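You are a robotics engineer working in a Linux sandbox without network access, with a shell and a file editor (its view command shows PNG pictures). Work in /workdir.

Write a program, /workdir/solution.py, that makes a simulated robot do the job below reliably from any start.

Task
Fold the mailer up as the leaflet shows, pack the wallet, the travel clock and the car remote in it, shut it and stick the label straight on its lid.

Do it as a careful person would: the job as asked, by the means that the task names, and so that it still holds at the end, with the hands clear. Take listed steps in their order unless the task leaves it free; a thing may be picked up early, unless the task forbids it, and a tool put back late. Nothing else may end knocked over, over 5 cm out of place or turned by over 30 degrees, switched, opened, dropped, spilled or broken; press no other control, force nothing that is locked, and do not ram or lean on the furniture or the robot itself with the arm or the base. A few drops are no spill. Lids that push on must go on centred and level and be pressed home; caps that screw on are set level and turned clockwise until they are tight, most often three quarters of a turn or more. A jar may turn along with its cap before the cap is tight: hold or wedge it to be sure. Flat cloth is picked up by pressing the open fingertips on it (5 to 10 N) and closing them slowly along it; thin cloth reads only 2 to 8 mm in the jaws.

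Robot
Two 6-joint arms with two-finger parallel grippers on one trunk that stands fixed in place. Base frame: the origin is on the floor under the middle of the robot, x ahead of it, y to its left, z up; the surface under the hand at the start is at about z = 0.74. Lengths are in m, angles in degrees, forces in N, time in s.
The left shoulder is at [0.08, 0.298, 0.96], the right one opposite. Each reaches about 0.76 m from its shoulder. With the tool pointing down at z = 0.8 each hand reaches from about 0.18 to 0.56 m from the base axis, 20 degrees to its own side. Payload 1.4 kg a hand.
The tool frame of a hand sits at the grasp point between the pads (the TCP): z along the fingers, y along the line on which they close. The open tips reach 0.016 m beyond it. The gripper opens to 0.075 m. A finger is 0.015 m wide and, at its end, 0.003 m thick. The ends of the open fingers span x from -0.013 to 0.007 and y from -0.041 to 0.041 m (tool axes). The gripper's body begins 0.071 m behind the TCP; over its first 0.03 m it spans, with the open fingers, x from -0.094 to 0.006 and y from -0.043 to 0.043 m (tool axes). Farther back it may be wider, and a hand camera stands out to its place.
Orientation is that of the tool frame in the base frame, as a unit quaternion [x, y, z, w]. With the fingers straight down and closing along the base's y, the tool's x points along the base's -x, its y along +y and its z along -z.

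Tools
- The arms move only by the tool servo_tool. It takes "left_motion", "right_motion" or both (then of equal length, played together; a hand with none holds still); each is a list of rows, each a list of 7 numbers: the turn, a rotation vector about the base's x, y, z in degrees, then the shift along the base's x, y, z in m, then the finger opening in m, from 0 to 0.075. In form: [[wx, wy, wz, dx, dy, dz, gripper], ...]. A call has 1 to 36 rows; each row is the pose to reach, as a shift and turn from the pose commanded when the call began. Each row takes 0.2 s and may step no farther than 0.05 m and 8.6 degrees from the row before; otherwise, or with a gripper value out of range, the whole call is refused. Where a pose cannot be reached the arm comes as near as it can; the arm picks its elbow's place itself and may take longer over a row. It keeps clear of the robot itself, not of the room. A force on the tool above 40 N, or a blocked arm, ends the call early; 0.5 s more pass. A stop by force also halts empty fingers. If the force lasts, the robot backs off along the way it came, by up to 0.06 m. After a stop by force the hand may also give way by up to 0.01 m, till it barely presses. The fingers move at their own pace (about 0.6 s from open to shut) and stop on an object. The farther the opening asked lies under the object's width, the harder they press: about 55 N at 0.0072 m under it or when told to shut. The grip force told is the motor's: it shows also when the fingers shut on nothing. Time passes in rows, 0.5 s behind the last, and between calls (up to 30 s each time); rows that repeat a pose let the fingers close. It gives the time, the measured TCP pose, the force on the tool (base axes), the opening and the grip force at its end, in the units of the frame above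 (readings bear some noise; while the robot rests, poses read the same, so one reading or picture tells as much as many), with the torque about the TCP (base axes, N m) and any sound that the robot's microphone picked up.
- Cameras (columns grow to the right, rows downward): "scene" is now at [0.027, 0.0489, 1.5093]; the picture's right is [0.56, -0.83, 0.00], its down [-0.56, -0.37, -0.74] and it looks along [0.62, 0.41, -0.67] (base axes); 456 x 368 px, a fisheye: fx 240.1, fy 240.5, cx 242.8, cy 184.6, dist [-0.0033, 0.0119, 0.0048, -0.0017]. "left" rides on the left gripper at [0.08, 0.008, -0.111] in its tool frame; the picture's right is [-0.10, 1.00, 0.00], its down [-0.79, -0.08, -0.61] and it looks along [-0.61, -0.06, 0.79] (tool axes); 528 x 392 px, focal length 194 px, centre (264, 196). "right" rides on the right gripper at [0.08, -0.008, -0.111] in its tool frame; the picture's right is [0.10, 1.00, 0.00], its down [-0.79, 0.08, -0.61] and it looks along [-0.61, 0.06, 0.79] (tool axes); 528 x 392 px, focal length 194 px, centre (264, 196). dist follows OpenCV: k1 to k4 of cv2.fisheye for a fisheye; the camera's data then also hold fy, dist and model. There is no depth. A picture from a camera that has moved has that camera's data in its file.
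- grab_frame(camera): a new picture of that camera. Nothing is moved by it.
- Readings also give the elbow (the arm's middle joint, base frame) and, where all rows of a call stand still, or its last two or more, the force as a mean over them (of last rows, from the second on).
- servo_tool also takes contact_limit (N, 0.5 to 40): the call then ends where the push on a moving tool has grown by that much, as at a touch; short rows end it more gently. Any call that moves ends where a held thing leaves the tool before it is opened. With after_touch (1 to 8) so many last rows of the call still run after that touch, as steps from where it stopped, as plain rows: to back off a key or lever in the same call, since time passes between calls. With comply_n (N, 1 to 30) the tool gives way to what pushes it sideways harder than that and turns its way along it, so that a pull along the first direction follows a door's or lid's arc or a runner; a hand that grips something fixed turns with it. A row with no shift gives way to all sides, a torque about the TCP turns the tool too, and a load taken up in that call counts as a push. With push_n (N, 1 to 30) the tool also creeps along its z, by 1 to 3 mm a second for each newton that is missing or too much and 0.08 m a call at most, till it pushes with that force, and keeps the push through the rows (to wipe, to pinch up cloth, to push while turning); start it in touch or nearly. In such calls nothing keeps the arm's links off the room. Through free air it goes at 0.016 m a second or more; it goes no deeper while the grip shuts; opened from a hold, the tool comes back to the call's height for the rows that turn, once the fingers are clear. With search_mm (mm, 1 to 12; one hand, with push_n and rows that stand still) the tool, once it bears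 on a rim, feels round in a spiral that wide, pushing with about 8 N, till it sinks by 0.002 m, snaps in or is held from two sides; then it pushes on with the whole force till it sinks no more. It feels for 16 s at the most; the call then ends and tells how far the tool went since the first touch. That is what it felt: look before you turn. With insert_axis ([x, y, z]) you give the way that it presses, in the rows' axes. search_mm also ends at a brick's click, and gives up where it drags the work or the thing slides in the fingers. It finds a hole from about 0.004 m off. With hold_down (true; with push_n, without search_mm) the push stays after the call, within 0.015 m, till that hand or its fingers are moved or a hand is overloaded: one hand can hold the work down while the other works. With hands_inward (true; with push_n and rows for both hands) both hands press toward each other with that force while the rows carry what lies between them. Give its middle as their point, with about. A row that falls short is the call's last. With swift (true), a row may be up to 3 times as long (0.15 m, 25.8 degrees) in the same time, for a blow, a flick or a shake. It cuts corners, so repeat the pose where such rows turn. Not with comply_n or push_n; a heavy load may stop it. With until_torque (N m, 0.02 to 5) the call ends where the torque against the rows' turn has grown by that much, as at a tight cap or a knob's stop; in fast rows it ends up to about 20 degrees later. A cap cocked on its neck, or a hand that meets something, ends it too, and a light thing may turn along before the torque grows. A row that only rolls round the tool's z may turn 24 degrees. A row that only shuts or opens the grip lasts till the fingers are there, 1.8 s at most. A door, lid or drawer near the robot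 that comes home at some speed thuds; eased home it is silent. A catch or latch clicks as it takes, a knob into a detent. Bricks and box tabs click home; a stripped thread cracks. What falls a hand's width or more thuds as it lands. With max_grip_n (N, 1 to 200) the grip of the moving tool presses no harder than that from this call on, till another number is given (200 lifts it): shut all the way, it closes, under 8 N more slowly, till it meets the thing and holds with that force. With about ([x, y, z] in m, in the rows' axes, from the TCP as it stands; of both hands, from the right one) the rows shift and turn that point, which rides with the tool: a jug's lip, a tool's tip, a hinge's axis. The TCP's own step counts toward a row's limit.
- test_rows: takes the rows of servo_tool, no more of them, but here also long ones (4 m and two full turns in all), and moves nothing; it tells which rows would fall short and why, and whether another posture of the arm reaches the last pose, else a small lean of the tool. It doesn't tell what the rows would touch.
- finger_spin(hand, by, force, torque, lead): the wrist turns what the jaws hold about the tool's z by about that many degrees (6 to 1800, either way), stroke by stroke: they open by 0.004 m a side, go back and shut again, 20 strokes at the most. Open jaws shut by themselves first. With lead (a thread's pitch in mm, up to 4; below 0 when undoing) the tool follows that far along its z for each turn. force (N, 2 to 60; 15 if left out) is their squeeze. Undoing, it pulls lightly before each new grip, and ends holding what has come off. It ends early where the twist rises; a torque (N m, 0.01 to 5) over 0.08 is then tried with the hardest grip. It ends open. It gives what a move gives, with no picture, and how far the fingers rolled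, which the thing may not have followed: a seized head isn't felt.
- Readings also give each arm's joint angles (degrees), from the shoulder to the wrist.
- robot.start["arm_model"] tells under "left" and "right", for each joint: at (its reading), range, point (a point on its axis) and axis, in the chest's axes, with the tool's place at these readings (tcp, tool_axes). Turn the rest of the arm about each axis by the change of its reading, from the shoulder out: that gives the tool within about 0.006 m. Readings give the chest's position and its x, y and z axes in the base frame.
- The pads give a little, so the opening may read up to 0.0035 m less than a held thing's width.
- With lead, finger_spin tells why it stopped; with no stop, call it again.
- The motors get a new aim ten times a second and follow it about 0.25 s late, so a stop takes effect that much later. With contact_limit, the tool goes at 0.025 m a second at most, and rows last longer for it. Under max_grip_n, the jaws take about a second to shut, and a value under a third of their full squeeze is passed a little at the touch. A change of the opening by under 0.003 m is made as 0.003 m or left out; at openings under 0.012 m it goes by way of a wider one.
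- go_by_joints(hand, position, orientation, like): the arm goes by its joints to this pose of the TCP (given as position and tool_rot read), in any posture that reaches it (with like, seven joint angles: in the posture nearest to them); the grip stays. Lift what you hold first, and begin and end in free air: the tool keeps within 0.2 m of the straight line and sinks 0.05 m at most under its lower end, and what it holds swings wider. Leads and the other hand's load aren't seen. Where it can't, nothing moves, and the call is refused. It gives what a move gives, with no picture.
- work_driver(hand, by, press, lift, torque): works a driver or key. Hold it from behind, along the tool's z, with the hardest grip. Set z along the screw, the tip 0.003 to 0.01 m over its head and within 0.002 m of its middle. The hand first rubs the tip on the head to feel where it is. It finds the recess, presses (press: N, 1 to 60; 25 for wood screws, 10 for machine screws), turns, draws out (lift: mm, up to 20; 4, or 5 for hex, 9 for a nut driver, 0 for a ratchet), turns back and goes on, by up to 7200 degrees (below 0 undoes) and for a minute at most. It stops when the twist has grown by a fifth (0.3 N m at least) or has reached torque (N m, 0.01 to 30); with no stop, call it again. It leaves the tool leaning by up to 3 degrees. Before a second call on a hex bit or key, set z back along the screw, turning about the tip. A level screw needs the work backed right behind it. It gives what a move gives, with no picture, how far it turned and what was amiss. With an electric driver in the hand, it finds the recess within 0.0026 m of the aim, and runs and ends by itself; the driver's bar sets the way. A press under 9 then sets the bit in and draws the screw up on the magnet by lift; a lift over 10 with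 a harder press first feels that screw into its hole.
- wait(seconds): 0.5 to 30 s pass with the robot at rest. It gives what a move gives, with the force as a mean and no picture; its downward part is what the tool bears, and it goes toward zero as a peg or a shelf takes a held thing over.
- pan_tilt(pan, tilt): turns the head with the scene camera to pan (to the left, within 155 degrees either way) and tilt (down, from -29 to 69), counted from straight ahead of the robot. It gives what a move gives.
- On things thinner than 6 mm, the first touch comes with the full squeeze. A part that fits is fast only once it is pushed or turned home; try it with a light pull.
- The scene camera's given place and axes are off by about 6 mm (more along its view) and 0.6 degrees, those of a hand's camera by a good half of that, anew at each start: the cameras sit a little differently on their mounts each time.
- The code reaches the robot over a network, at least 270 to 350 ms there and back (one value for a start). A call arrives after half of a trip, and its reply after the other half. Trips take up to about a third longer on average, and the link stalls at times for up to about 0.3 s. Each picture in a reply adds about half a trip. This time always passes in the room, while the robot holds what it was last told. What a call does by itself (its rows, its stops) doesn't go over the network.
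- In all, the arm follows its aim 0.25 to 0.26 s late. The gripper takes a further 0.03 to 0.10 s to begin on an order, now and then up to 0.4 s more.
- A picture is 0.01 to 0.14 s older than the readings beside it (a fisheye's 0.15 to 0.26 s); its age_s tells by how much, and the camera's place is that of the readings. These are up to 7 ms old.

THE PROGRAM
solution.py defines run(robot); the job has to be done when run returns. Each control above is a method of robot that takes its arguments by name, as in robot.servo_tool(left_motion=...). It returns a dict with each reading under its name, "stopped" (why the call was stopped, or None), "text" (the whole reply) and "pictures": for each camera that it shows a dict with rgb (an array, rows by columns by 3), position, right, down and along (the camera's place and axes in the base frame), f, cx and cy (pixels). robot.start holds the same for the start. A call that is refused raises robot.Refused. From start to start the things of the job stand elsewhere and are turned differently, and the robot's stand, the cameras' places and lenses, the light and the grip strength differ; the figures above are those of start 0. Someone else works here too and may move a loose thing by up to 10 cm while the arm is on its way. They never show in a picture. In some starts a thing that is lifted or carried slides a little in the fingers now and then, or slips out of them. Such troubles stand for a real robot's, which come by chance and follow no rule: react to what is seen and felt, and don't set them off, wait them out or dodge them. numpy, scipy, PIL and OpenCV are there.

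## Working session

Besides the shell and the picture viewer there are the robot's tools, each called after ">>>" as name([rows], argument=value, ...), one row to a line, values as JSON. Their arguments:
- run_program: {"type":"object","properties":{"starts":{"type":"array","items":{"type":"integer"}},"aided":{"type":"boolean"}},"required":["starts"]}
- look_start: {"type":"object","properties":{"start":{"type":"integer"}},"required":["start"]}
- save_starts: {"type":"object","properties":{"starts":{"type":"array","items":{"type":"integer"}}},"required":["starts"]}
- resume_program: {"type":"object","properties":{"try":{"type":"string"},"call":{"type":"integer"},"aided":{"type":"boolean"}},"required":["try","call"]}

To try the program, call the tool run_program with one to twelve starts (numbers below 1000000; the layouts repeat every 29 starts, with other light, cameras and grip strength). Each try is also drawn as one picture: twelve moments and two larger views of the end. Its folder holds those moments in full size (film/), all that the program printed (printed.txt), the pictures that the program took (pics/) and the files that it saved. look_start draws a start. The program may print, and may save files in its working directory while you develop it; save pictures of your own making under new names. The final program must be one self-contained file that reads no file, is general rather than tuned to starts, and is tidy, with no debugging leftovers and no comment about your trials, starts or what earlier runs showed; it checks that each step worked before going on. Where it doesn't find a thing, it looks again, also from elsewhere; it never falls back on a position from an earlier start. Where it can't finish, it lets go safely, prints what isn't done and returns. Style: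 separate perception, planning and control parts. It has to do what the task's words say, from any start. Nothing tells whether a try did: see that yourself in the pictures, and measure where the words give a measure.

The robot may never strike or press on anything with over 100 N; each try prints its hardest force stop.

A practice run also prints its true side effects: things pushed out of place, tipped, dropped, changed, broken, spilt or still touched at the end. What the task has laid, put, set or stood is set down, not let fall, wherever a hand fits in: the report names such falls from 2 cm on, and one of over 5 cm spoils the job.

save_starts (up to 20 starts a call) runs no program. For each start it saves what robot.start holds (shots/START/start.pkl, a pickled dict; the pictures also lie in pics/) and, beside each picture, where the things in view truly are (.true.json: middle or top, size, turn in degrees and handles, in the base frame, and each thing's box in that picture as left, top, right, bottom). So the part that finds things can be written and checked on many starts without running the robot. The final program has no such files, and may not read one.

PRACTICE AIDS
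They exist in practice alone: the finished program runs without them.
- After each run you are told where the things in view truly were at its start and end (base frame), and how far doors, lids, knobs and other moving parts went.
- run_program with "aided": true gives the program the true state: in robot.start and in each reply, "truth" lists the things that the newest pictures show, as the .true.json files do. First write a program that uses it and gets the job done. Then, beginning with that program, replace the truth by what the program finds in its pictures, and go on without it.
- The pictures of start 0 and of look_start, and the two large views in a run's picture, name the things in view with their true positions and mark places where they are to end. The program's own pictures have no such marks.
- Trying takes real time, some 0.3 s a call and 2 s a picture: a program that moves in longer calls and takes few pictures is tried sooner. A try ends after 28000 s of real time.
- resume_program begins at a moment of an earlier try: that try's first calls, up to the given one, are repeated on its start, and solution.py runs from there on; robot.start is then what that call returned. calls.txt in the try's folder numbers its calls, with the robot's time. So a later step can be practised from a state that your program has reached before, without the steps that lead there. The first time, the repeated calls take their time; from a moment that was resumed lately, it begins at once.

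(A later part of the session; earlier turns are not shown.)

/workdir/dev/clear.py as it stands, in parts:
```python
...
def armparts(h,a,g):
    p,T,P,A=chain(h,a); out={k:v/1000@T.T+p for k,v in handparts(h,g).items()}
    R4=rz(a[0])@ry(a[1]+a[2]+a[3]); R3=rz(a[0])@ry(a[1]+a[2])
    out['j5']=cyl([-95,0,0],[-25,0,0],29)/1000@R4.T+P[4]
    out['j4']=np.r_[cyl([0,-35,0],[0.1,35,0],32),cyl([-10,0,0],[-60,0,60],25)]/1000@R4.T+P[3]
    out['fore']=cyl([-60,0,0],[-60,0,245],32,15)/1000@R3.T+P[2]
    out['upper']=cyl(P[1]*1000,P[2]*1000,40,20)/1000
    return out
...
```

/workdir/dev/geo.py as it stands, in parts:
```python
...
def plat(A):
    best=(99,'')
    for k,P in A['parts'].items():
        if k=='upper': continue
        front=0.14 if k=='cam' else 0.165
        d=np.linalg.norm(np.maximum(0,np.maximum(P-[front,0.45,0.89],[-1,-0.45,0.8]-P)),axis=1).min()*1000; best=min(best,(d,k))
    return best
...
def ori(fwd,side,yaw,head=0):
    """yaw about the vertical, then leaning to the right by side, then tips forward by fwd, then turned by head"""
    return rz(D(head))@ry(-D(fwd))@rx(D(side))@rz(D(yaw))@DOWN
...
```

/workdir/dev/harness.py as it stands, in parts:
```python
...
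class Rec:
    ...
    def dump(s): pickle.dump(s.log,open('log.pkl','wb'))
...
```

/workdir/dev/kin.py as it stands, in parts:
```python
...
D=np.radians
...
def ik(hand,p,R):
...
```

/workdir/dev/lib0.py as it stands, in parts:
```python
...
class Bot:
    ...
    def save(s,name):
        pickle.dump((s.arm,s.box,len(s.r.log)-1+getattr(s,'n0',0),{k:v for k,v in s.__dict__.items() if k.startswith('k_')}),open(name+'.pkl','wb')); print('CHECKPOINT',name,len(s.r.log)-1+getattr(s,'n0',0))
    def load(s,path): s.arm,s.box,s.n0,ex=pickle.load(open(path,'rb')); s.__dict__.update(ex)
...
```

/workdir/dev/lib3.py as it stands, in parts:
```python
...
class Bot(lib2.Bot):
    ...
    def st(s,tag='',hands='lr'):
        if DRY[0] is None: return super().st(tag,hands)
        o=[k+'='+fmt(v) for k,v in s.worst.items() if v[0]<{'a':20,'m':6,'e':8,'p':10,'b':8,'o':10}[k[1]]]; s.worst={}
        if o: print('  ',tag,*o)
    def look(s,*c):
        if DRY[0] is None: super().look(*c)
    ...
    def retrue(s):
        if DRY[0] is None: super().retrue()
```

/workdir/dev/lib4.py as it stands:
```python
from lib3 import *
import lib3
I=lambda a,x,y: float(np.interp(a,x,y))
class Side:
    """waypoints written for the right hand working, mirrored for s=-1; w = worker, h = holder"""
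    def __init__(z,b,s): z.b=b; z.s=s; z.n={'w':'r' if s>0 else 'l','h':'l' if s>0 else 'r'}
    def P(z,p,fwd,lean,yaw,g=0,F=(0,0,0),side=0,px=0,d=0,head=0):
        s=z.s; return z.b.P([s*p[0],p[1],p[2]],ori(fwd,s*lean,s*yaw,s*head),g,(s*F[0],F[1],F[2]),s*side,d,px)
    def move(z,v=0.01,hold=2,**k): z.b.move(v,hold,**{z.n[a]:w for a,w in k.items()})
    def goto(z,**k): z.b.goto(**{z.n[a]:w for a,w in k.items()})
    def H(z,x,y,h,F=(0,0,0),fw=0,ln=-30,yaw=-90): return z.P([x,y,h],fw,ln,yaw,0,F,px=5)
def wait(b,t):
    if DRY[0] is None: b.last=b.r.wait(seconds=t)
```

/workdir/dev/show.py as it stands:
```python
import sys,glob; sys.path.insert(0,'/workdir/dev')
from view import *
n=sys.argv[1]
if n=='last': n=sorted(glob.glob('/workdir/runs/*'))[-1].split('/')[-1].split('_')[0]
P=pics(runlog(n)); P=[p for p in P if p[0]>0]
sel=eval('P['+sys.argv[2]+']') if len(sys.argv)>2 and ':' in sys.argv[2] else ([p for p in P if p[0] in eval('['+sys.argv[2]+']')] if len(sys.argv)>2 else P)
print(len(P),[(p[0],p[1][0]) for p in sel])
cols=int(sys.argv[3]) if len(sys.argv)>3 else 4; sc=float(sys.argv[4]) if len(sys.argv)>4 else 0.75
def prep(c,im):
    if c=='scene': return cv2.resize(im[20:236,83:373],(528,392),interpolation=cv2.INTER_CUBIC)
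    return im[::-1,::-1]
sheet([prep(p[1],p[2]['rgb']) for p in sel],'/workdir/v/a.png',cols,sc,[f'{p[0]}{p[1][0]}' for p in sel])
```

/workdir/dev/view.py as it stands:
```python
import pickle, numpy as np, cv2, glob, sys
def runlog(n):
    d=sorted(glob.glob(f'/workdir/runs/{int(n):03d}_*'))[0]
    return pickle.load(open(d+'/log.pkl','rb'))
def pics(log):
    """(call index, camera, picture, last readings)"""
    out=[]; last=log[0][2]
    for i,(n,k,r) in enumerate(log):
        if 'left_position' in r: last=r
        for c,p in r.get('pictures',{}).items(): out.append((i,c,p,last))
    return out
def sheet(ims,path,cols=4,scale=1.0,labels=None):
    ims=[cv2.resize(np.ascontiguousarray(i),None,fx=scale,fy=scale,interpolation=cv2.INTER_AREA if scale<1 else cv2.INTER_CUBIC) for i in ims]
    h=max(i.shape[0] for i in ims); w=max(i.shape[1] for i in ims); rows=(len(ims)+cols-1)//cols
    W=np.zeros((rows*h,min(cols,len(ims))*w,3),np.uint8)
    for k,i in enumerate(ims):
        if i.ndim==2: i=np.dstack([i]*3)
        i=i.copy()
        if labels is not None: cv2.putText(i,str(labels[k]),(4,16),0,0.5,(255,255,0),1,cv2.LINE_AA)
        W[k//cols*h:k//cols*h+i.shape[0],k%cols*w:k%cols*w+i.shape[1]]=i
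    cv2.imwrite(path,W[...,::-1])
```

```bash
cd /workdir && cat dev/geo.py dev/clear.py dev/kin.py dev/dry.py dev/res.sh
```

```text
"""articulated mailer and clearance checks (mm, box frame)"""
import numpy as np
from kin import *
from harness import orient, mat, rv
from clear import armparts, pair, handparts
def mirror(P): return [(-x,y) for x,y in P[::-1]]
def rect(x0,x1,y0,y1): return [(x0,y0),(x1,y0),(x1,y1),(x0,y1)]
EAR=[(95,52.5),(140.6,57),(140.6,102.5),(115.6,117.2),(95,118.7)]
WING=[(87,123),(110,128.2),(120,134.2),(130.3,142.2),(140.6,152.3),(149.6,163.5),(149.6,186.9),(87,209)]
# name: parent, hinge point, axis, outline
PAN={'base':(None,None,None,rect(-98,98,-49,49)),
 'fw':('base',(0,-49),(-1,0),rect(-95,95,-120.7,-49)),
 'bw':('base',(0,49),(1,0),rect(-95,95,49,120)),
 'l':('bw',(0,120),(1,0),rect(-87,87,120,215)),
 'tf':('l',(0,215),(1,0),[(-83,215),(83,215),(83,260),(77,274.5),(63,280.5),(-63,280.5),(-77,274.5),(-83,260)])}
for k,s in (('r',1),('l',-1)):
    m=(lambda P:P) if s>0 else mirror
    PAN[k+'fe']=('fw',(95*s,0),(0,-s),m([(x,-y) for x,y in EAR[::-1]]))
    PAN[k+'be']=('bw',(95*s,0),(0,-s),m(EAR))
    PAN[k+'lw']=('l',(87*s,0),(0,-s),m(WING))
    PAN[k+'ow']=('base',(98*s,0),(0,-s),m(rect(98,170,-51,51)))
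    PAN[k+'wt']=(k+'ow',(170*s,0),(0,-s),m(rect(170,176,-47,47)))
    PAN[k+'iw']=(k+'wt',(176*s,0),(0,-s),m([(176,-47),(246.2,-43.6),(249,0),(246.2,43.6),(176,47)]))
def frames(ang,R0=np.eye(3),t0=np.zeros(3)):
    F={}
    for k,(par,h,ax,_) in PAN.items():
        if par is None: F[k]=(R0,t0); continue
        R=mat(np.array([*ax,0.])*D(ang.get(k,0))); h=np.array([*h,1.5]); Rp,tp=F[par]; F[k]=(Rp@R,Rp@(h-R@h)+tp)
    return F
def on(ang,k,x,y,z=1.5):
    R,t=frames(ang)[k]; return R@[x,y,z]+t
EDG={}
for k,v in PAN.items():
    P=np.array(v[3],float); d=np.roll(P,-1,0)-P; n=np.stack([d[:,1],-d[:,0]],1); n/=np.linalg.norm(n,axis=1,keepdims=True); EDG[k]=(n,(n*P).sum(1))
def pdist(F,k,P):
    R,t=F[k]; Q=(P-t)@R; n,c=EDG[k]; a=(Q[:,:2]@n.T-c).max(1); b=abs(Q[:,2]-1.5)-1.5
    return np.hypot(np.maximum(a,0),np.maximum(b,0))
class Scene:
    def __init__(s,box): s.box=np.array(box,float); s.M=rz(D(box[2])); s.c=np.array([box[0],box[1],0.74])
    def arm(s,h,p,tilt,az,yaw,g=0,side=0,px=0,pz=16,F=None):
        R=rz(D(s.box[2]+90))@(orient(tilt,az,yaw) if np.isscalar(tilt) else tilt); tip=s.M@np.array(p)/1000+s.c
        a,m=ik(h,tip-R@np.array([px,side*g/2,pz])/1000,R); A=armparts(h,a,g/1000)
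        return dict(h=h,a=a,m=m,parts=A,tip=tip)
    def vsbox(s,A,F,skip=(),near=22):
        best=(99,'','')
        for part,P in A['parts'].items():
            if part in('upper',): continue
            Q=(P-s.c)@s.M*1000; far=np.linalg.norm(P-A['tip'],axis=1)*1000>near
            if part[0]=='f' and part!='fore': far=((P-A['tip'])@fk(A['h'],A['a'])[1][:,2])<-near/1000
            if far.any(): best=min(best,(Q[far,2].min(),part,'table'))
            for k in F:
                q=Q[far] if k in skip else Q
                if len(q): best=min(best,(pdist(F,k,q).min(),part,k))
        return best
def plat(A):
    best=(99,'')
    for k,P in A['parts'].items():
        if k=='upper': continue
        front=0.14 if k=='cam' else 0.165
        d=np.linalg.norm(np.maximum(0,np.maximum(P-[front,0.45,0.89],[-1,-0.45,0.8]-P)),axis=1).min()*1000; best=min(best,(d,k))
    return best
def fmt(t): return '%.0f'%t[0]+':'+'/'.join(t[1:])
def draw(S,arms,F,views=((-60,25),(0,89),(0,5),(-90,5)),size=400):
    import cv2
    out=[]
    for az,el in views:
        V=(rz(D(az))@rx(-D(el))); im=np.full((size,size,3),255,np.uint8); sc=size/620
        def pr(Q): X=(np.asarray(Q,float)-[0,30,90])@V; return np.stack([size/2+sc*X[...,0],size/2-sc*X[...,2]],-1)
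        for A,c in zip(arms,((220,120,120),(120,120,220))):
            for P in A['parts'].values():
                u=pr((P-S.c)@S.M*1000).astype(int); u=u[((u>=0)&(u<size)).all(1)]; im[u[:,1],u[:,0]]=c
        for k,(R,t) in F.items():
            cv2.polylines(im,[(pr(np.array([(x,y,1.5) for x,y in PAN[k][3]])@R.T+t)*8).astype(np.int32)],True,(0,0,0),1,cv2.LINE_AA,3)
        out.append(im)
    return np.hstack(out)
def ori(fwd,side,yaw,head=0):
    """yaw about the vertical, then leaning to the right by side, then tips forward by fwd, then turned by head"""
    return rz(D(head))@ry(-D(fwd))@rx(D(side))@rz(D(yaw))@DOWN
def check(boxes,steps):
    """steps: (tag, frames, [(hand, p, R, g, side, pz, skip)...])"""
    for tag,F,hands in steps:
        worst={}
        for box in boxes:
            S=Scene(box); A=[S.arm(h,p,R,0,0,g,sd,0,pz) for h,p,R,g,sd,pz,_ in hands]
            def put(k,v): worst[k]=min(worst.get(k,(1e9,)),v)
            for a,hh in zip(A,hands):
                lim=np.minimum(a['a']-LO,HI-a['a']); j=lim.argmin()
                put(a['h'][0]+'m',(np.degrees(a['m']),'J%d'%(j+1) if lim[j]<=a['m']+1e-9 else 'far')); put(a['h'][0]+'p',plat(a)); put(a['h'][0]+'b',S.vsbox(a,F,hh[6],28))
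            if len(A)>1: put('aa',pair(A[0]['parts'],A[1]['parts']))
        print(tag,*[k+'='+fmt(v) for k,v in worst.items() if v[0]<(40 if k!='aa' else 100)])
import numpy as np
from scipy.spatial import cKDTree
from kin import *
def boxpts(lo,hi,step=8):
    g=[np.linspace(a,b,max(2,int(np.ceil((b-a)/step))+1)) for a,b in zip(lo,hi)]
    P=np.stack(np.meshgrid(*g,indexing='ij'),-1).reshape(-1,3); return P[((P==lo)|(P==hi)).any(1)]
def cyl(a,b,r,step=10):
    a,b=np.array(a,float),np.array(b,float); L=np.linalg.norm(b-a); t=(b-a)/L; u=np.cross(t,[0,1,0.01]); u/=np.linalg.norm(u); v=np.cross(t,u)
    n=max(4,int(2*np.pi*r/step)); an=np.arange(n)*2*np.pi/n; ring=np.outer(np.cos(an),u)+np.outer(np.sin(an),v)
    return np.concatenate([a+t*s+r*ring for s in np.linspace(0,L,max(2,int(L/step)+1))]+[e+r*0.5*ring for e in (a,b)])
def finger():
    P=[]
    for s,x0,x1,t in zip(S:=np.arange(0,77,4.),np.interp(S,[0,56,68,76],[-7,-52,-95,-95]),np.interp(S,[0,76],[6,10]),np.interp(S,[0,20,40,55,66,76],[3,7,12,18,25,25])):
        for x in np.linspace(x0,x1,max(3,int((x1-x0)/6))): P+=[(x,0,16-s),(x,t,16-s)]
    return np.array(P)
FING=finger()
def handparts(h,g):
    g=g*1000; s=SIDE[h]
    return {'f+':FING+[0,g/2,0],'f-':FING*[1,-1,1]-[0,g/2,0],'rail':boxpts([-94,-43,-86],[8,43,-60]),'motor':np.r_[cyl([-44,0,-86],[-44,0,-192],28),boxpts([-92,-18,-106],[-72,18,-86])],
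      'cam':np.r_[cyl([-20,0,-116],[80,8*s,-116],4),boxpts([70,8*s-12,-128],[96,8*s+12,-104])]}
def armparts(h,a,g):
    p,T,P,A=chain(h,a); out={k:v/1000@T.T+p for k,v in handparts(h,g).items()}
    R4=rz(a[0])@ry(a[1]+a[2]+a[3]); R3=rz(a[0])@ry(a[1]+a[2])
    out['j5']=cyl([-95,0,0],[-25,0,0],29)/1000@R4.T+P[4]
    out['j4']=np.r_[cyl([0,-35,0],[0.1,35,0],32),cyl([-10,0,0],[-60,0,60],25)]/1000@R4.T+P[3]
    out['fore']=cyl([-60,0,0],[-60,0,245],32,15)/1000@R3.T+P[2]
    out['upper']=cyl(P[1]*1000,P[2]*1000,40,20)/1000
    return out
def pair(pa,pb):
    na=[k for k in pa for _ in pa[k]]; nb=[k for k in pb for _ in pb[k]]
    d,j=cKDTree(np.concatenate(list(pb.values()))).query(np.concatenate(list(pa.values())),distance_upper_bound=0.08); i=d.argmin()
    return (d[i]*1000,na[i],nb[j[i]]) if np.isfinite(d[i]) else (80,'','')
def platform(pa):
    best=(80,'')
    for k,P in pa.items():
        if k=='upper': continue
        d=np.linalg.norm(np.maximum(0,np.maximum(P-[0.14,0.45,0.89],[-1,-0.45,0.8]-P)),axis=1).min()*1000; best=min(best,(d,k))
    return best
import numpy as np
from scipy.spatial.transform import Rotation as Rot
SIDE={'left':1,'right':-1}
def rx(a): c,s=np.cos(a),np.sin(a); return np.array([[1,0,0],[0,c,-s],[0,s,c]])
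def ry(a): c,s=np.cos(a),np.sin(a); return np.array([[c,0,s],[0,1,0],[-s,0,c]])
def rz(a): c,s=np.cos(a),np.sin(a); return np.array([[c,-s,0],[s,c,0],[0,0,1]])
D=np.radians
UP=0.264; FORE=np.array([-0.06,0,0.245]); WR=0.074; TOOL=np.array([0.0443,0,0.1662])
LO=D([-148,-88,2,-88,-88,-118]); HI=D([148,118,175,88,88,118])
def joints(hand,q):
    s=SIDE[hand]; return D([-s*q[0],q[1],q[3],q[4],-s*(q[5]-90),-s*q[6]])
def chain(hand,a):
    R=rz(a[0]); p0=np.array([0.06,0.3*SIDE[hand],0.96]); P=[p0]; A=[R[:,2]]
    p=p0+R@[0.02,0,0]; P.append(p); A.append(R[:,1]); R=R@ry(a[1])
    p=p+R@[0,0,UP]; P.append(p); A.append(R[:,1]); R=R@ry(a[2])
    p=p+R@FORE; P.append(p); A.append(R[:,1]); R=R@ry(a[3])
    p=p+R@[0,0,WR]; P.append(p); A.append(R[:,0]); R=R@rx(a[4])
    P.append(p); A.append(R[:,2]); R=R@rz(a[5])
    return p+R@TOOL,R,np.array(P),np.array(A)
def fk(hand,a): return chain(hand,a)[:2]
def ik(hand,p,R):
    w=np.asarray(p)-R@TOOL-[0.06,0.3*SIDE[hand],0.96]
    a0=np.arctan2(w[1],w[0]); M=rz(-a0)@R
    a4=-np.arcsin(np.clip(M[1,2],-1,1)); th=np.arctan2(M[0,2],M[2,2])%(2*np.pi); a5=np.arctan2(M[1,0],M[1,1])
    u=np.hypot(w[0],w[1])-0.02-WR*np.sin(th); v=w[2]-WR*np.cos(th)
    L=np.linalg.norm(FORE); d=np.hypot(u,v); c=(d*d-UP*UP-L*L)/(2*UP*L)
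    e=np.arccos(np.clip(c,-1,1)); a1=np.arctan2(u,v)-np.arctan2(L*np.sin(e),UP+L*np.cos(e)); a2=e+np.arctan2(0.06,0.245)
    a=np.array([a0,a1,a2,th-a1-a2,a4,a5])
    margin=min(np.min(a-LO),np.min(HI-a),(UP+L-d)*10)
    return a,margin
DOWN=np.diag([-1.,1,-1])
import sys; sys.path.insert(0,'/workdir/dev'); sys.path.insert(0,'/workdir')
import lib3, solution
for box in eval(sys.argv[1]) if len(sys.argv)>1 else [(0.388,0.004,-81),(0.40,0.0,-90),(0.40,0.13,-90),(0.46,0.0,-90),(0.46,0.1,-90)]:
    print(box); lib3.DRY[0]=box; solution.run(None)
cd /workdir; rm -f v/a.png; python3 dev/show.py last "${1:-0:20}" ${2:-4} ${3:-0.75} 2>&1 >/dev/null | tail -1
```

View /workdir/runs/045_start11/film.png

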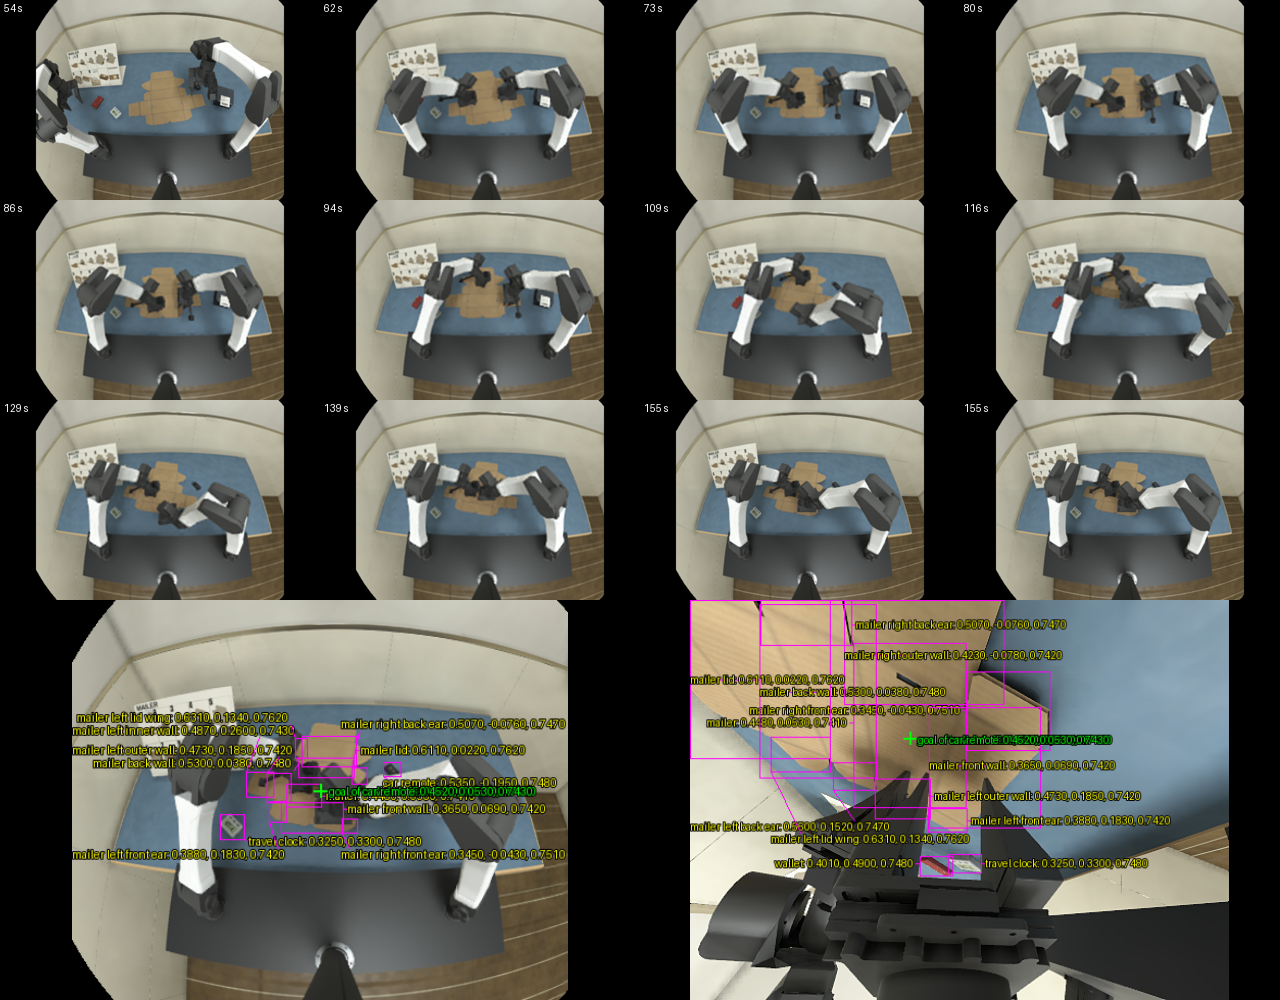

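```bash
cd /workdir && sh dev/res.sh 0:8 3 1.0; ls runs/045_start11/pics; cat dev/show.py
```

```text
056_left.json
056_left.png
057_right.json
057_right.png
061_left.json
061_left.png
067_left.json
067_left.png
075_scene.json
075_scene.png
import sys,glob; sys.path.insert(0,'/workdir/dev')
from view import *
n=sys.argv[1]
if n=='last': n=sorted(glob.glob('/workdir/runs/*'))[-1].split('/')[-1].split('_')[0]
P=pics(runlog(n)); P=[p for p in P if p[0]>0]
sel=eval('P['+sys.argv[2]+']') if len(sys.argv)>2 and ':' in sys.argv[2] else ([p for p in P if p[0] in eval('['+sys.argv[2]+']')] if len(sys.argv)>2 else P)
print(len(P),[(p[0],p[1][0]) for p in sel])
cols=int(sys.argv[3]) if len(sys.argv)>3 else 4; sc=float(sys.argv[4]) if len(sys.argv)>4 else 0.75
def prep(c,im):
    if c=='scene': return cv2.resize(im[20:236,83:373],(528,392),interpolation=cv2.INTER_CUBIC)
    return im[::-1,::-1]
sheet([prep(p[1],p[2]['rgb']) for p in sel],'/workdir/v/a.png',cols,sc,[f'{p[0]}{p[1][0]}' for p in sel])
```

View /workdir/v/a.png

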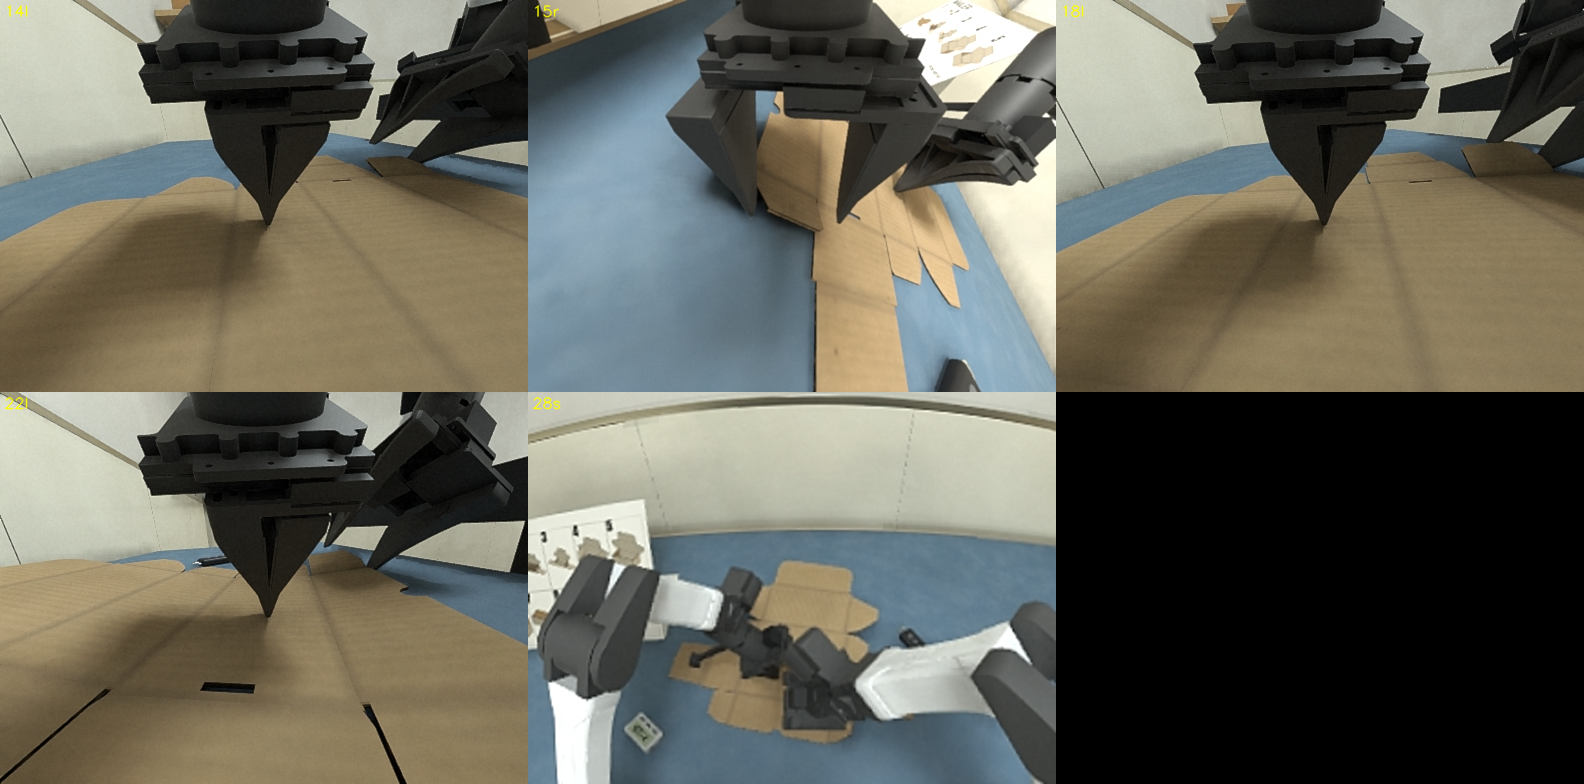

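```bash
cd /workdir/dev && cat > t12.py <<'E'
from geo import *
def rng(h,y,z,R,g=0.003):
    ok=[]
    for x in np.arange(0.2,0.76,0.01):
        a,m=ik(h,np.array([x,y,0.74+z]),R)
        if m<D(4) or a[2]<D(24): continue
        A=dict(h=h,a=a,parts=armparts(h,a,g))
        low=min(P[:,2].min() for k,P in A['parts'].items() if k not in('upper','f+','f-'))
        if plat(A)[0]>5 and low>0.75: ok.append(x)
    return '%.2f-%.2f'%(ok[0],ok[-1]) if ok else '    -    '
if __name__=='__main__':
  for name,yaw,ys,z in(('yaw0',0,(-0.25,-0.173,-0.1),0.05),('yaw90',90,(-0.15,-0.05,0.05),0.05),('yaw-90',-90,(-0.15,-0.05),0.05)):
    print(name,ys)
    for f in range(-60,61,10): print(f,*[rng('right',y,z,ori(f,0,yaw)) for y in ys])
E
python3 t12.py; cat harness.py | head -40
```

```text
yaw0 (-0.25, -0.173, -0.1)
-60     -         -         -    
-50 0.20-0.28 0.20-0.27 0.20-0.25
-40 0.20-0.33 0.20-0.32 0.20-0.30
-30 0.20-0.39 0.20-0.38 0.20-0.35
-20 0.20-0.44 0.20-0.43 0.20-0.41
-10 0.20-0.49 0.20-0.48 0.20-0.46
0 0.24-0.53 0.24-0.52 0.24-0.50
10 0.27-0.57 0.27-0.56 0.27-0.54
20 0.28-0.62 0.28-0.60 0.28-0.58
30 0.30-0.66 0.30-0.65 0.30-0.62
40 0.31-0.70 0.31-0.69 0.31-0.66
50 0.33-0.74 0.31-0.72 0.31-0.70
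60 0.37-0.76 0.32-0.76 0.32-0.73
yaw90 (-0.15, -0.05, 0.05)
-60 0.20-0.21     -         -    
-50 0.20-0.26 0.20-0.22     -    
-40 0.20-0.32 0.20-0.28 0.20-0.21
-30 0.20-0.38 0.20-0.34 0.20-0.26
-20 0.20-0.45 0.20-0.40 0.20-0.32
-10 0.21-0.50 0.21-0.45 0.21-0.36
0 0.22-0.54 0.22-0.49 0.22-0.40
10 0.23-0.58 0.23-0.53 0.23-0.44
20 0.24-0.63 0.24-0.57 0.24-0.49
30 0.26-0.67 0.26-0.61 0.26-0.53
40 0.30-0.70 0.30-0.65 0.30-0.57
50 0.34-0.73 0.34-0.68 0.34-0.60
60 0.39-0.76 0.36-0.71 0.36-0.63
yaw-90 (-0.15, -0.05)
-60 0.20-0.23 0.20-0.20
-50 0.20-0.28 0.23-0.26
-40 0.20-0.34 0.31-0.32
-30 0.20-0.41 0.38-0.38
-20 0.23-0.47 0.44-0.44
-10 0.27-0.53 0.49-0.50
0 0.30-0.57 0.53-0.54
10 0.33-0.61 0.55-0.58
20 0.34-0.65 0.56-0.62
30 0.35-0.69 0.55-0.66
40 0.35-0.73 0.53-0.70
50 0.34-0.76 0.49-0.73
60 0.41-0.76 0.44-0.75
import numpy as np, pickle, time, traceback
from scipy.spatial.transform import Rotation as Rot
from kin import *
class Rec:
    def __init__(s,robot):
        s.r=robot; s.start=robot.start; s.Refused=robot.Refused; s.log=[('start',{},robot.start)]
    def __getattr__(s,n):
        f=getattr(s.r,n)
        def g(**k):
            r=f(**k); s.log.append((n,k,r)); return r
        return g
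    def dump(s): pickle.dump(s.log,open('log.pkl','wb'))
def rv(R): return Rot.from_matrix(R).as_rotvec()
def mat(v): return Rot.from_rotvec(v).as_matrix()
def orient(tilt,az,yaw):
    """tool down, turned by yaw about the vertical, then tipped by tilt so that the tips point toward azimuth az"""
    ax=np.array([np.sin(D(az)),-np.cos(D(az)),0]); return mat(ax*D(tilt))@rz(D(yaw))@DOWN
```

```bash
cd /workdir/dev && cat t10.py t11.py; ls ../runs | tr '\n' ' '; ls ../shots | tr '\n' ' '; cat ../shots/11/pics/*scene.true.json 2>/dev/null | head -c 2500
```

```text
import sys; sys.path.insert(0,'/workdir/dev')
from lib3 import *
import itertools
b=Bot(None); b.load('/workdir/runs/005_start11/cal.pkl')
def ev(box,W,ang=None,skip=()):
    b.box=np.array([box[0],box[1],D(box[2])]); S=geo.Scene(box); A={}; o={}
    for h,f in W.items():
        w=f(); arm=b.arm[h]; arm.pt=w[4]; a,m=arm.solve(w[0],w[1],w[3]); a0,m0=arm.solve(w[0],w[1])
        A[h]=dict(h=h,a=a,parts=geo.armparts(h,a,w[2])); k=h[0]
        o[k+'m']=min(np.degrees(np.minimum(a-LO,HI-a).min()),np.degrees(a[2])-14 if m0>=0 else -99); o[k+'p']=geo.plat(A[h])[0]
        o[k+'o']=140-np.linalg.norm(fk(h,a)[0]-fk(h,a0)[0])*1000
        if ang is not None:
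            a1=ik(h,w[0],w[1])[0]; o[k+'b']=S.vsbox(dict(h=h,a=a1,parts=geo.armparts(h,a1,w[2]),tip=w[0]+w[1]@[0,0,0.016]),frames(ang),skip,28)[0]
    if len(A)>1: o['aa']=geo.pair(A['left']['parts'],A['right']['parts'])[0]
    return o
BOX=[(0.40,0,-90),(0.40,0.12,-90),(0.46,0,-90),(0.46,0.12,-90)]
def worst(W,ang=None,skip=(),boxes=BOX):
    R=[ev(x,W,ang,skip) for x in boxes]; return {k:int(min(r[k] for r in R)) for k in R[0]}
if __name__=='__main__':
  P=b.P
  for x,y,fw,ln,F in [(5,100,0,-38,(4,-8,-22)),(5,80,0,-30,(4,-8,-22)),(0,80,5,-30,(4,-8,-22)),(0,80,0,-22,(4,-8,-22)),(0,80,8,-22,(4,-8,-22)),(0,80,8,-15,(2,-8,-22)),(0,80,8,-15,(2,-10,-28))]:
    for a in (0,28):
        c,s=cs(a); f=min(2,a*.12); n=14
        print(x,y,fw,ln,a,worst({'left':lambda:P([x,y,3],ori(fw,ln,-90),0,F,px=5),'right':lambda:P([35,49-169.7*c,169.7*s],ori(10,20,90),25,(0,n*c+f*s,f*c-n*s),1,0,5)}))
from t10 import *
P=b.P; rng=np.random.default_rng(0)
def score(o): return min(o['lm']*2,o['rm']*2,o['lo'],o['ro'],o['aa'],o['lp'],o['rp'])
for yaw in (-90,-75,-60,-45):
  boxes=[(0.40,0,yaw),(0.46,0.12,yaw),(0.40,0.12,yaw)]
  def f(v):
    x,y,fw,ln,yl,sd,fx,dx=v; n=16; R=[]
    for a in (0,):
        c,s=cs(a); t=2
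        R.append(worst({'left':lambda:P([x,y,3],ori(fw,ln,yl),0,(fx,-9,-23),px=5),'right':lambda:P([x+dx,49-169.7*c,169.7*s],ori(10,sd,90),25,(0,n*c+t*s,t*c-n*s),1,0,5)},boxes=boxes))
    return R[0]
  v=np.array([5,100,0,-35,-90,20,3,30.]); lo=np.array([-60,80,-30,-50,-180,-10,-3,-20]); hi=np.array([60,112,30,10,0,35,4,35]); best=f(v)
  for i in range(220):
    w=np.clip(v+rng.normal(size=8)*[12,6,6,6,20,6,1,8]*(rng.random(8)<.5),lo,hi); o=f(w)
    if score(o)>=score(best): v,best=w,o
  print(yaw,v.round(),best)
003_start2 004_start11 005_start11 006_start11 007_start11 008_start11 009_start11 010_start11 010_start12 011_start11 012_start11 013_start11 014_start11 015_start11 016_start11 017_start11 018_start11 019_start11 020_start11 021_start11 022_start11 023_start11 024_start11 025_start11 026_start11 027_start11 028_start11 029_start11 030_start11 031_start11 032_start11 033_start11 034_start11 035_start11 036_start11 037_start11 038_start11 039_start11 040_start11 041_start11 042_start11 043_start11 044_start11 045_start11 0 1 10 11 12 13 14 15 16 17 18 19 2 20 21 22 23 24 25 26 27 28 3 4 5 6 7 8 9 {"time_s": 0.0, "things": [{"name": "mailer", "centre": [0.388, 0.004, 0.741], "size": [0.196, 0.098, 0.003], "yaw": -81.0, "tilt": 0, "foot_top_z": [0.74, 0.743], "box": [201, 192, 262, 229]}, {"name": "wallet", "centre": [0.401, 0.49, 0.748], "size": [0.092, 0.056, 0.016], "yaw": 153.0, "tilt": 0, "foot_top_z": [0.74, 0.756], "box": [92, 199, 116, 226]}, {"name": "mailer inside", "top": [0.392, 0.005, 0.743], "size": [0.152, 0.071], "yaw": -81.0}, {"name": "travel clock", "centre": [0.325, 0.33, 0.748], "size": [0.072, 0.05, 0.016], "yaw": 50.0, "tilt": 0, "foot_top_z": [0.74, 0.756], "box": [126, 219, 151, 242]}, {"name": "car remote", "centre": [0.535, -0.195, 0.748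], "size": [0.078, 0.034, 0.016], "yaw": 34.0, "tilt": 0, "foot_top_z": [0.74, 0.756], "box": [273, 163, 291, 180]}, {"name": "label", "centre": [0.376, -0.354, 0.815], "size": [0.062, 0.07, 0.0], "yaw": -106.0, "tilt": 0, "foot_top_z": [0.815, 0.816], "box": [329, 185, 347, 206]}, {"name": "mailer left inner wall", "centre": [0.355, 0.213, 0.741], "handles": [[0.35, 0.24, 0.741]], "moves": "turns", "axis": [0.99, 0.16, 0.0], "pivot": [0.36, 0.178, 0.741], "now": -0.0, "shut_open": [90.0, 0.0], "box": [160, 208, 182, 236]}, {"name": "mailer left wall top", "centre": [0.361, 0.175, 0.741], "moves": "turns", "axis": [0.99, 0.16, 0.0], "pivot": [0.361, 0.172, 0.741], "now": -0.0, "shut_open": [90.0, 0.0], "box": [179, 207, 184, 232]}, {"name": "mailer left outer wall", "centre": [0.367, 0.137, 0.741], "moves": "turns", "axis": [0.99, 0.16, 0.0], "pivot": [0.372, 0.102, 0.741], "now": -0.0, "shut_open": [90.0, 0.0], "box": [181, 202, 205, 234]}, {"name": "label feeder", "centre": [0.422, -0.367, 0.777], "size": [0.12, 0.118, 0.075], "yaw": -106.0, "tilt": 0, "foot_top_z": [0.74, 0.815], "box": [315, 167, 353, 210]}, {"name": "mailer left back ear", "centre": [0.451, 0.133, 0.741], "handles": [[0.445, 0.147, 0.741]], "moves": "turns", "axis": [0.99, 0.16, 0.0], "pivot": [0.457, 0.112, 0.741], "now": 0.0, "shut_open": [90.0, 0.0], "box": [187, 186, 202, 205]}, {"name": "mailer left front ear", "centre": [0.288, 0.107, 0.741], "handles": [[0.289, 0.122, 0.741]], "moves": "turns", "axis": [0.99, 0.16, 0.0], "pivot": [0.289, 0.085, 0.741], "now": -0.0, "shut_open": [90.0, 0.0], "box": [193, 229, 209, 250]}, {"name": "mailer left lid wing", "centre": [0.534, 0.142, 0.741], "handles": [[0.538, 0.171, 0.741]], "moves": "turns", "axis": [0.99, 0.16, 0.0], "pivot": [0.538, 0.116, 0.741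], "now": 0.0, "shut
```

```bash
cd /workdir && cat >> dev/lib4.py <<'E'
def rotx(a): return rx(D(a))
def Q(S,p,R,g=0,F=(0,0,0),side=0,d=16,px=0):
    """waypoint with the tool's axes R given in the box frame for the right hand; mirrored for the left"""
    s=S.s; b=S.b; M=np.diag([s,1,1.]); R=M@R@np.diag([1,s,1.])
    return b.P(M@np.array(p,float),rz(-np.pi/2)@R,g,M@np.array(F,float),s*side,d,px)
def bo(*a): return rz(np.pi/2)@ori(*a)
def prise(S,N=10,top=100):
    E=lambda x,z,n=0,d=0: S.P([x,-22,z],10,10,0,25,(-n,0,-d),-1,5)
    H=lambda z,F=(0,0,0): S.H(142,10,z,F,10,-35,0)
    S.goto(w=E(256,60)); S.goto(h=H(50))
    def A(a,r=70.2,k=1):
        c,s=cs(a); n=k*I(a,[30,70],[N,4]); f=k*min(1.7,a*0.16)
        return S.P([176+r*c,-22,0.5+r*s],10,I(a,[0,100],[10,20]),0,25,(-n*c-f*s,0,f*c-n*s),-1,5)
    S.move(h=[H(3),H(3,[2,0,-14])],w=[E(256,10),E(256,1),E(256,1,0,1.5)],hold=0)
    S.move(0.003,w=[E(249,0,2,1.5),E(246,0,4,3)],hold=0)
    S.move(h=[H(3,[N-4,0,-10-N])],w=[E(246,0,N,3)])
    S.move(0.004,w=[A(a) for a in range(4,41,4)]); S.b.st('p40','')
    S.move(0.006,h=[H(3,[2,0,-14])],w=[A(a) for a in range(45,top+1,5)]); S.b.st('peak','')
    S.move(w=[A(top,k=0),A(top,95,0)]); S.b.st('rest','')
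    S.move(h=[H(3),H(60)],w=[S.P([240,-22,110],10,10,0,25)])
E
cat > solution.py <<'E'
import sys; sys.path.insert(0,'/workdir/dev')
from lib4 import *
def run(robot):
    b=Bot(robot); b.load('/workdir/runs/005_start11/cal.pkl'); R,L=Side(b,1),Side(b,-1)
    try:
        prise(R); b.retrue(); b.goto(l=L.P([100,0,140],10,0,0)); b.goto(l=L.P([256,0,100],10,0,0)); b.goto(r=R.P([100,0,160],10,0,0)); b.st('swap','')
        prise(L); b.retrue(); b.goto(r=R.P([60,0,150],10,20,0)); b.goto(r=R.P([240,0,130],0,30,0,30)); b.st('both',''); b.save('iw')
    finally: b.r.dump()
E
python3 dev/dry.py "[(0.388,0.004,-81),(0.42,0.05,-90)]"
```

```text
(0.388, 0.004, -81)
(0.42, 0.05, -90)
   p40 ro=-2:offset
   peak ro=9:offset
```

```bash
cd /workdir && sed -i 's/def prise(S,N=10/def prise(S,N=8/' dev/lib4.py && python3 dev/dry.py "[(0.388,0.004,-81),(0.42,0.05,-90)]"
```

```text
(0.388, 0.004, -81)
(0.42, 0.05, -90)
   p40 ro=6:offset
```

>>> resume_program(try="005_start11", call=25, aided=true)

```text
start 11: the program ran to its end; ended at 125 s after 23 calls; force stops 0; side effects: none; picture: runs/046_start11/film.png
truly, at the start (base frame, m): mailer middle [0.388, 0.004, 0.741], turned -81.0 degrees; wallet middle [0.401, 0.49, 0.748], turned 153.0 degrees; mailer inside top [0.392, 0.005, 0.743], turned -81.0 degrees; travel clock middle [0.325, 0.33, 0.748], turned 50.0 degrees; car remote middle [0.535, -0.195, 0.748], turned 34.0 degrees; label middle [0.376, -0.354, 0.815], turned -106.0 degrees; mailer left inner wall middle [0.355, 0.213, 0.741], turned to -0.0 degrees (shut 90.0, open 0.0); mailer left wall top middle [0.361, 0.175, 0.741], turned to -0.0 degrees (shut 90.0, open 0.0); mailer left outer wall middle [0.367, 0.137, 0.741],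 turned to -0.0 degrees (shut 90.0, open 0.0); label feeder middle [0.422, -0.367, 0.777], turned -106.0 degrees; mailer left back ear middle [0.451, 0.133, 0.741], turned to 0.0 degrees (shut 90.0, open 0.0); mailer left front ear middle [0.288, 0.107, 0.741], turned to -0.0 degrees (shut 90.0, open 0.0); mailer left lid wing middle [0.534, 0.142, 0.741], turned to 0.0 degrees (shut 90.0, open 0.0); mailer back wall middle [0.471, 0.018, 0.741], turned to -0.0 degrees (shut 90.0, open 0.0); mailer front wall middle [0.305, -0.009, 0.741], turned to 0.0 degrees (shut 90.0, open 0.0); mailer lid middle [0.553, 0.031, 0.741], turned to -0.0 degrees (shut 90.0, open 0.0)
truly, at the end (base frame, m): mailer middle [0.388, 0.004, 0.742], turned -81.0 degrees; wallet middle [0.401, 0.49, 0.748], turned 153.0 degrees; mailer inside top [0.392, 0.005, 0.743], turned -81.0 degrees; travel clock middle [0.325, 0.33, 0.748], turned 50.0 degrees; car remote middle [0.535, -0.195, 0.748], turned 34.0 degrees; label middle [0.376, -0.354, 0.815], turned -106.0 degrees; mailer left inner wall middle [0.357, 0.2, 0.768], turned to 46.4 degrees (shut 90.0, open 0.0); mailer right inner wall middle [0.42, -0.193, 0.768], turned to 47.8 degrees (shut 90.0, open 0.0); mailer left wall top middle [0.361, 0.175, 0.742], turned to 3.1 degrees (shut 90.0, open 0.0); label feeder middle [0.422, -0.367, 0.777], turned -106.0 degrees; mailer right wall top middle [0.415, -0.167, 0.742], turned to 0.7 degrees (shut 90.0, open 0.0); mailer left outer wall middle [0.367, 0.136, 0.741], turned to -0.0 degrees (shut 90.0, open 0.0); mailer left front ear middle [0.288, 0.106, 0.742], turned to 0.0 degrees (shut 90.0, open 0.0); mailer right outer wall middle [0.409, -0.128, 0.742], turned to 0.0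 degrees (shut 90.0, open 0.0); mailer left back ear middle [0.452, 0.132, 0.742], turned to 0.0 degrees (shut 90.0, open 0.0); mailer right front ear middle [0.325, -0.124, 0.742], turned to 0.0 degrees (shut 90.0, open 0.0)
truly, parts that move: mailer left inner wall turns from 90 (shut) to 0 (open) degrees: -0 at the start, -0.1 to 91.4 on the way, 46.4 at the end; mailer left wall top turns from 90 (shut) to 0 (open) degrees: -0 at the start, -0 to 15.1 on the way, 3.1 at the end; mailer left outer wall turns from 90 (shut) to 0 (open) degrees: -0 at the start, -0 to -0 on the way, -0 at the end; mailer left back ear turns from 90 (shut) to 0 (open) degrees: 0 at the start, 0 to 0 on the way, 0 at the end; mailer left front ear turns from 90 (shut) to 0 (open) degrees: -0 at the start, -0 to -0 on the way, 0 at the end; mailer left lid wing turns from 90 (shut) to 0 (open) degrees: 0 at the start, 0 to 0 on the way, 0 at the end; mailer back wall turns from 90 (shut) to 0 (open) degrees: -0 at the start, -0 to -0 on the way, 0 at the end; mailer front wall turns from 90 (shut) to 0 (open) degrees: 0 at the start, 0 to 0 on the way, 0 at the end
p40 riw=22 rwt=15 [0 0 2] 0 0
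peak riw=95 rwt=6 [0 0 1] 0 0
rest riw=48 rwt=1 [0 0 1] 0 0
swap riw=48 rwt=1 [0 0 2] 0 0
p40 liw=23 lwt=15 [0 0 2] 0 0
peak liw=91 lwt=9 [0 0 2] 0 0
rest liw=46 lwt=3 [0 0 1] 0 0
both liw=46 lwt=3 riw=48 rwt=1 [0 0 2] 0 0
CHECKPOINT iw 48
```

```bash
cd /workdir && cat >> dev/lib4.py <<'E'
def grip(S,a=90,fw=0,g=0,r=48,y=0,tilt=0,fz=0,lift=0,off=0):
    """hand on the inner wall that stands at a; the base tilted about its front (tilt>0) or back (tilt<0) hinge"""
    c,s=cs(a); p=np.array([175+r*c+off*s,y,2+r*s-off*c]); R=ry(D(90-a))@bo(fw,0,0)
    h=np.array([0,-49 if tilt>0 else 49,1.5]); T=rotx(tilt)
    return Q(S,T@(p-h)+h+[0,0,lift],T@R,g,(0,0,-fz))
E
cat > solution.py <<'E'
import sys; sys.path.insert(0,'/workdir/dev')
from lib4 import *
def run(robot):
    b=Bot(robot); b.load('/workdir/runs/046_start11/iw.pkl'); R,L=Side(b,1),Side(b,-1)
    def both(*ks,v=0.01,hold=2): b.move(v,hold,l=[grip(L,**k) for k in ks],r=[grip(R,**k) for k in ks])
    try:
        b.goto(l=grip(L,50,g=30,r=110),r=grip(R,50,g=30,r=110))
        both(dict(a=50,g=30)); both(dict(a=50),hold=4); b.st('pinch')
        both(*[dict(a=a,fz=2) for a in range(55,91,5)]); b.st('90')
        both(dict(lift=10)); b.box=np.array([0.40,0.03,D(-90)]); both(dict(lift=10),dict(lift=0)); b.st('moved')
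        both(dict(g=12),hold=3); both(dict(g=12,fw=-25)); both(dict(fw=-25),hold=4); b.st('regrip'); b.look('l')
        for a0,a1 in((0,20),(20,50),(50,80)):
            both(*[dict(fw=-25,tilt=t,fz=5) for t in range(a0+5,a1+1,5)]); b.st('t%d'%a1)
        b.look('scene'); wait(b,3)
        both(*[dict(fw=-25,tilt=t,fz=2) for t in range(75,-1,-5)]); b.st('flat')
        both(dict(g=12,fw=-25),hold=3); both(dict(g=12,fw=45)); both(dict(fw=45),hold=4); b.st('regrip')
        b.box[0]=0.35
        both(dict(fw=45))
        for a0,a1 in((0,20),(20,50),(50,75)):
            both(*[dict(fw=45,tilt=-t,fz=5) for t in range(a0+5,a1+1,5)]); b.st('t%d'%a1)
        b.look('scene'); wait(b,3)
        both(*[dict(fw=45,tilt=-t,fz=2) for t in range(70,-1,-5)]); b.st('flat'); b.look('scene'); b.save('bent')
    finally: b.r.dump()
E
python3 dev/dry.py "[(0.388,0.004,-81)]"
```

```text
(0.388, 0.004, -81)
   t80 lm=2:J3 lp=3:cam rp=3:cam
   flat lm=4:J3 lp=3:cam rp=3:camTraceback (most recent call last):
  File "/workdir/dev/dry.py", line 4, in <module>
    print(box); lib3.DRY[0]=box; solution.run(None)
                                 ~~~~~~~~~~~~^^^^^^
  File "/workdir/solution.py", line 20, in run
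    both(*[dict(fw=45,tilt=-t,fz=5) for t in range(a0+5,a1+1,5)]); b.st('t%d'%a1)
    ~~~~^^^^^^^^^^^^^^^^^^^^^^^^^^^^^^^^^^^^^^^^^^^^^^^^^^^^^^^^^
  File "/workdir/solution.py", line 5, in both
    def both(*ks,v=0.01,hold=2): b.move(v,hold,l=[grip(L,**k) for k in ks],r=[grip(R,**k) for k in ks])
                                 ~~~~~~^^^^^^^^^^^^^^^^^^^^^^^^^^^^^^^^^^^^^^^^^^^^^^^^^^^^^^^^^^^^^^^^
  File "/workdir/dev/lib2.py", line 25, in move
    s.play({{'l':'left','r':'right'}[h]:s.lpath({'l':'left','r':'right'}[h],w,v) for h,w in k.items()},hold)
                                        ~~~~~~~^^^^^^^^^^^^^^^^^^^^^^^^^^^^^^^^^
  File "/workdir/dev/lib2.py", line 20, in lpath
    out+=super().lpath(h,[wp],v,w,g)
         ~~~~~~~~~~~~~^^^^^^^^^^^^^^
  File "/workdir/dev/lib1.py", line 24, in lpath
    if m<0: raise RuntimeError('UNREACHABLE %s %s %s'%(h,p,np.degrees(a).round()))
            ^^^^^^^^^^^^^^^^^^^^^^^^^^^^^^^^^^^^^^^^^^^^^^^^^^^^^^^^^^^^^^^^^^^^^^
RuntimeError: UNREACHABLE left [0.428 0.205 0.804] [-11.  74.  39.  91.   4.  -9.]
```

```bash
cd /workdir && python3 - <<'E'
s=open('dev/lib4.py').read()
s=s.replace("lift=0,off=0):","lift=0,off=0,dy=0):").replace("+[0,0,lift]","+[0,dy,lift]")
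open('dev/lib4.py','w').write(s)
s=open('solution.py').read()
s=s.replace("dict(fw=-25,tilt=t,","dict(fw=-25,tilt=t,dy=t*.4,").replace("dict(fw=45,tilt=-t,","dict(fw=45,tilt=-t,dy=-t*.6,")
open('solution.py','w').write(s)
E
python3 dev/dry.py "[(0.388,0.004,-81)]"
```

```text
(0.388, 0.004, -81)
   t75 lm=3:J4 rm=4:J4
```

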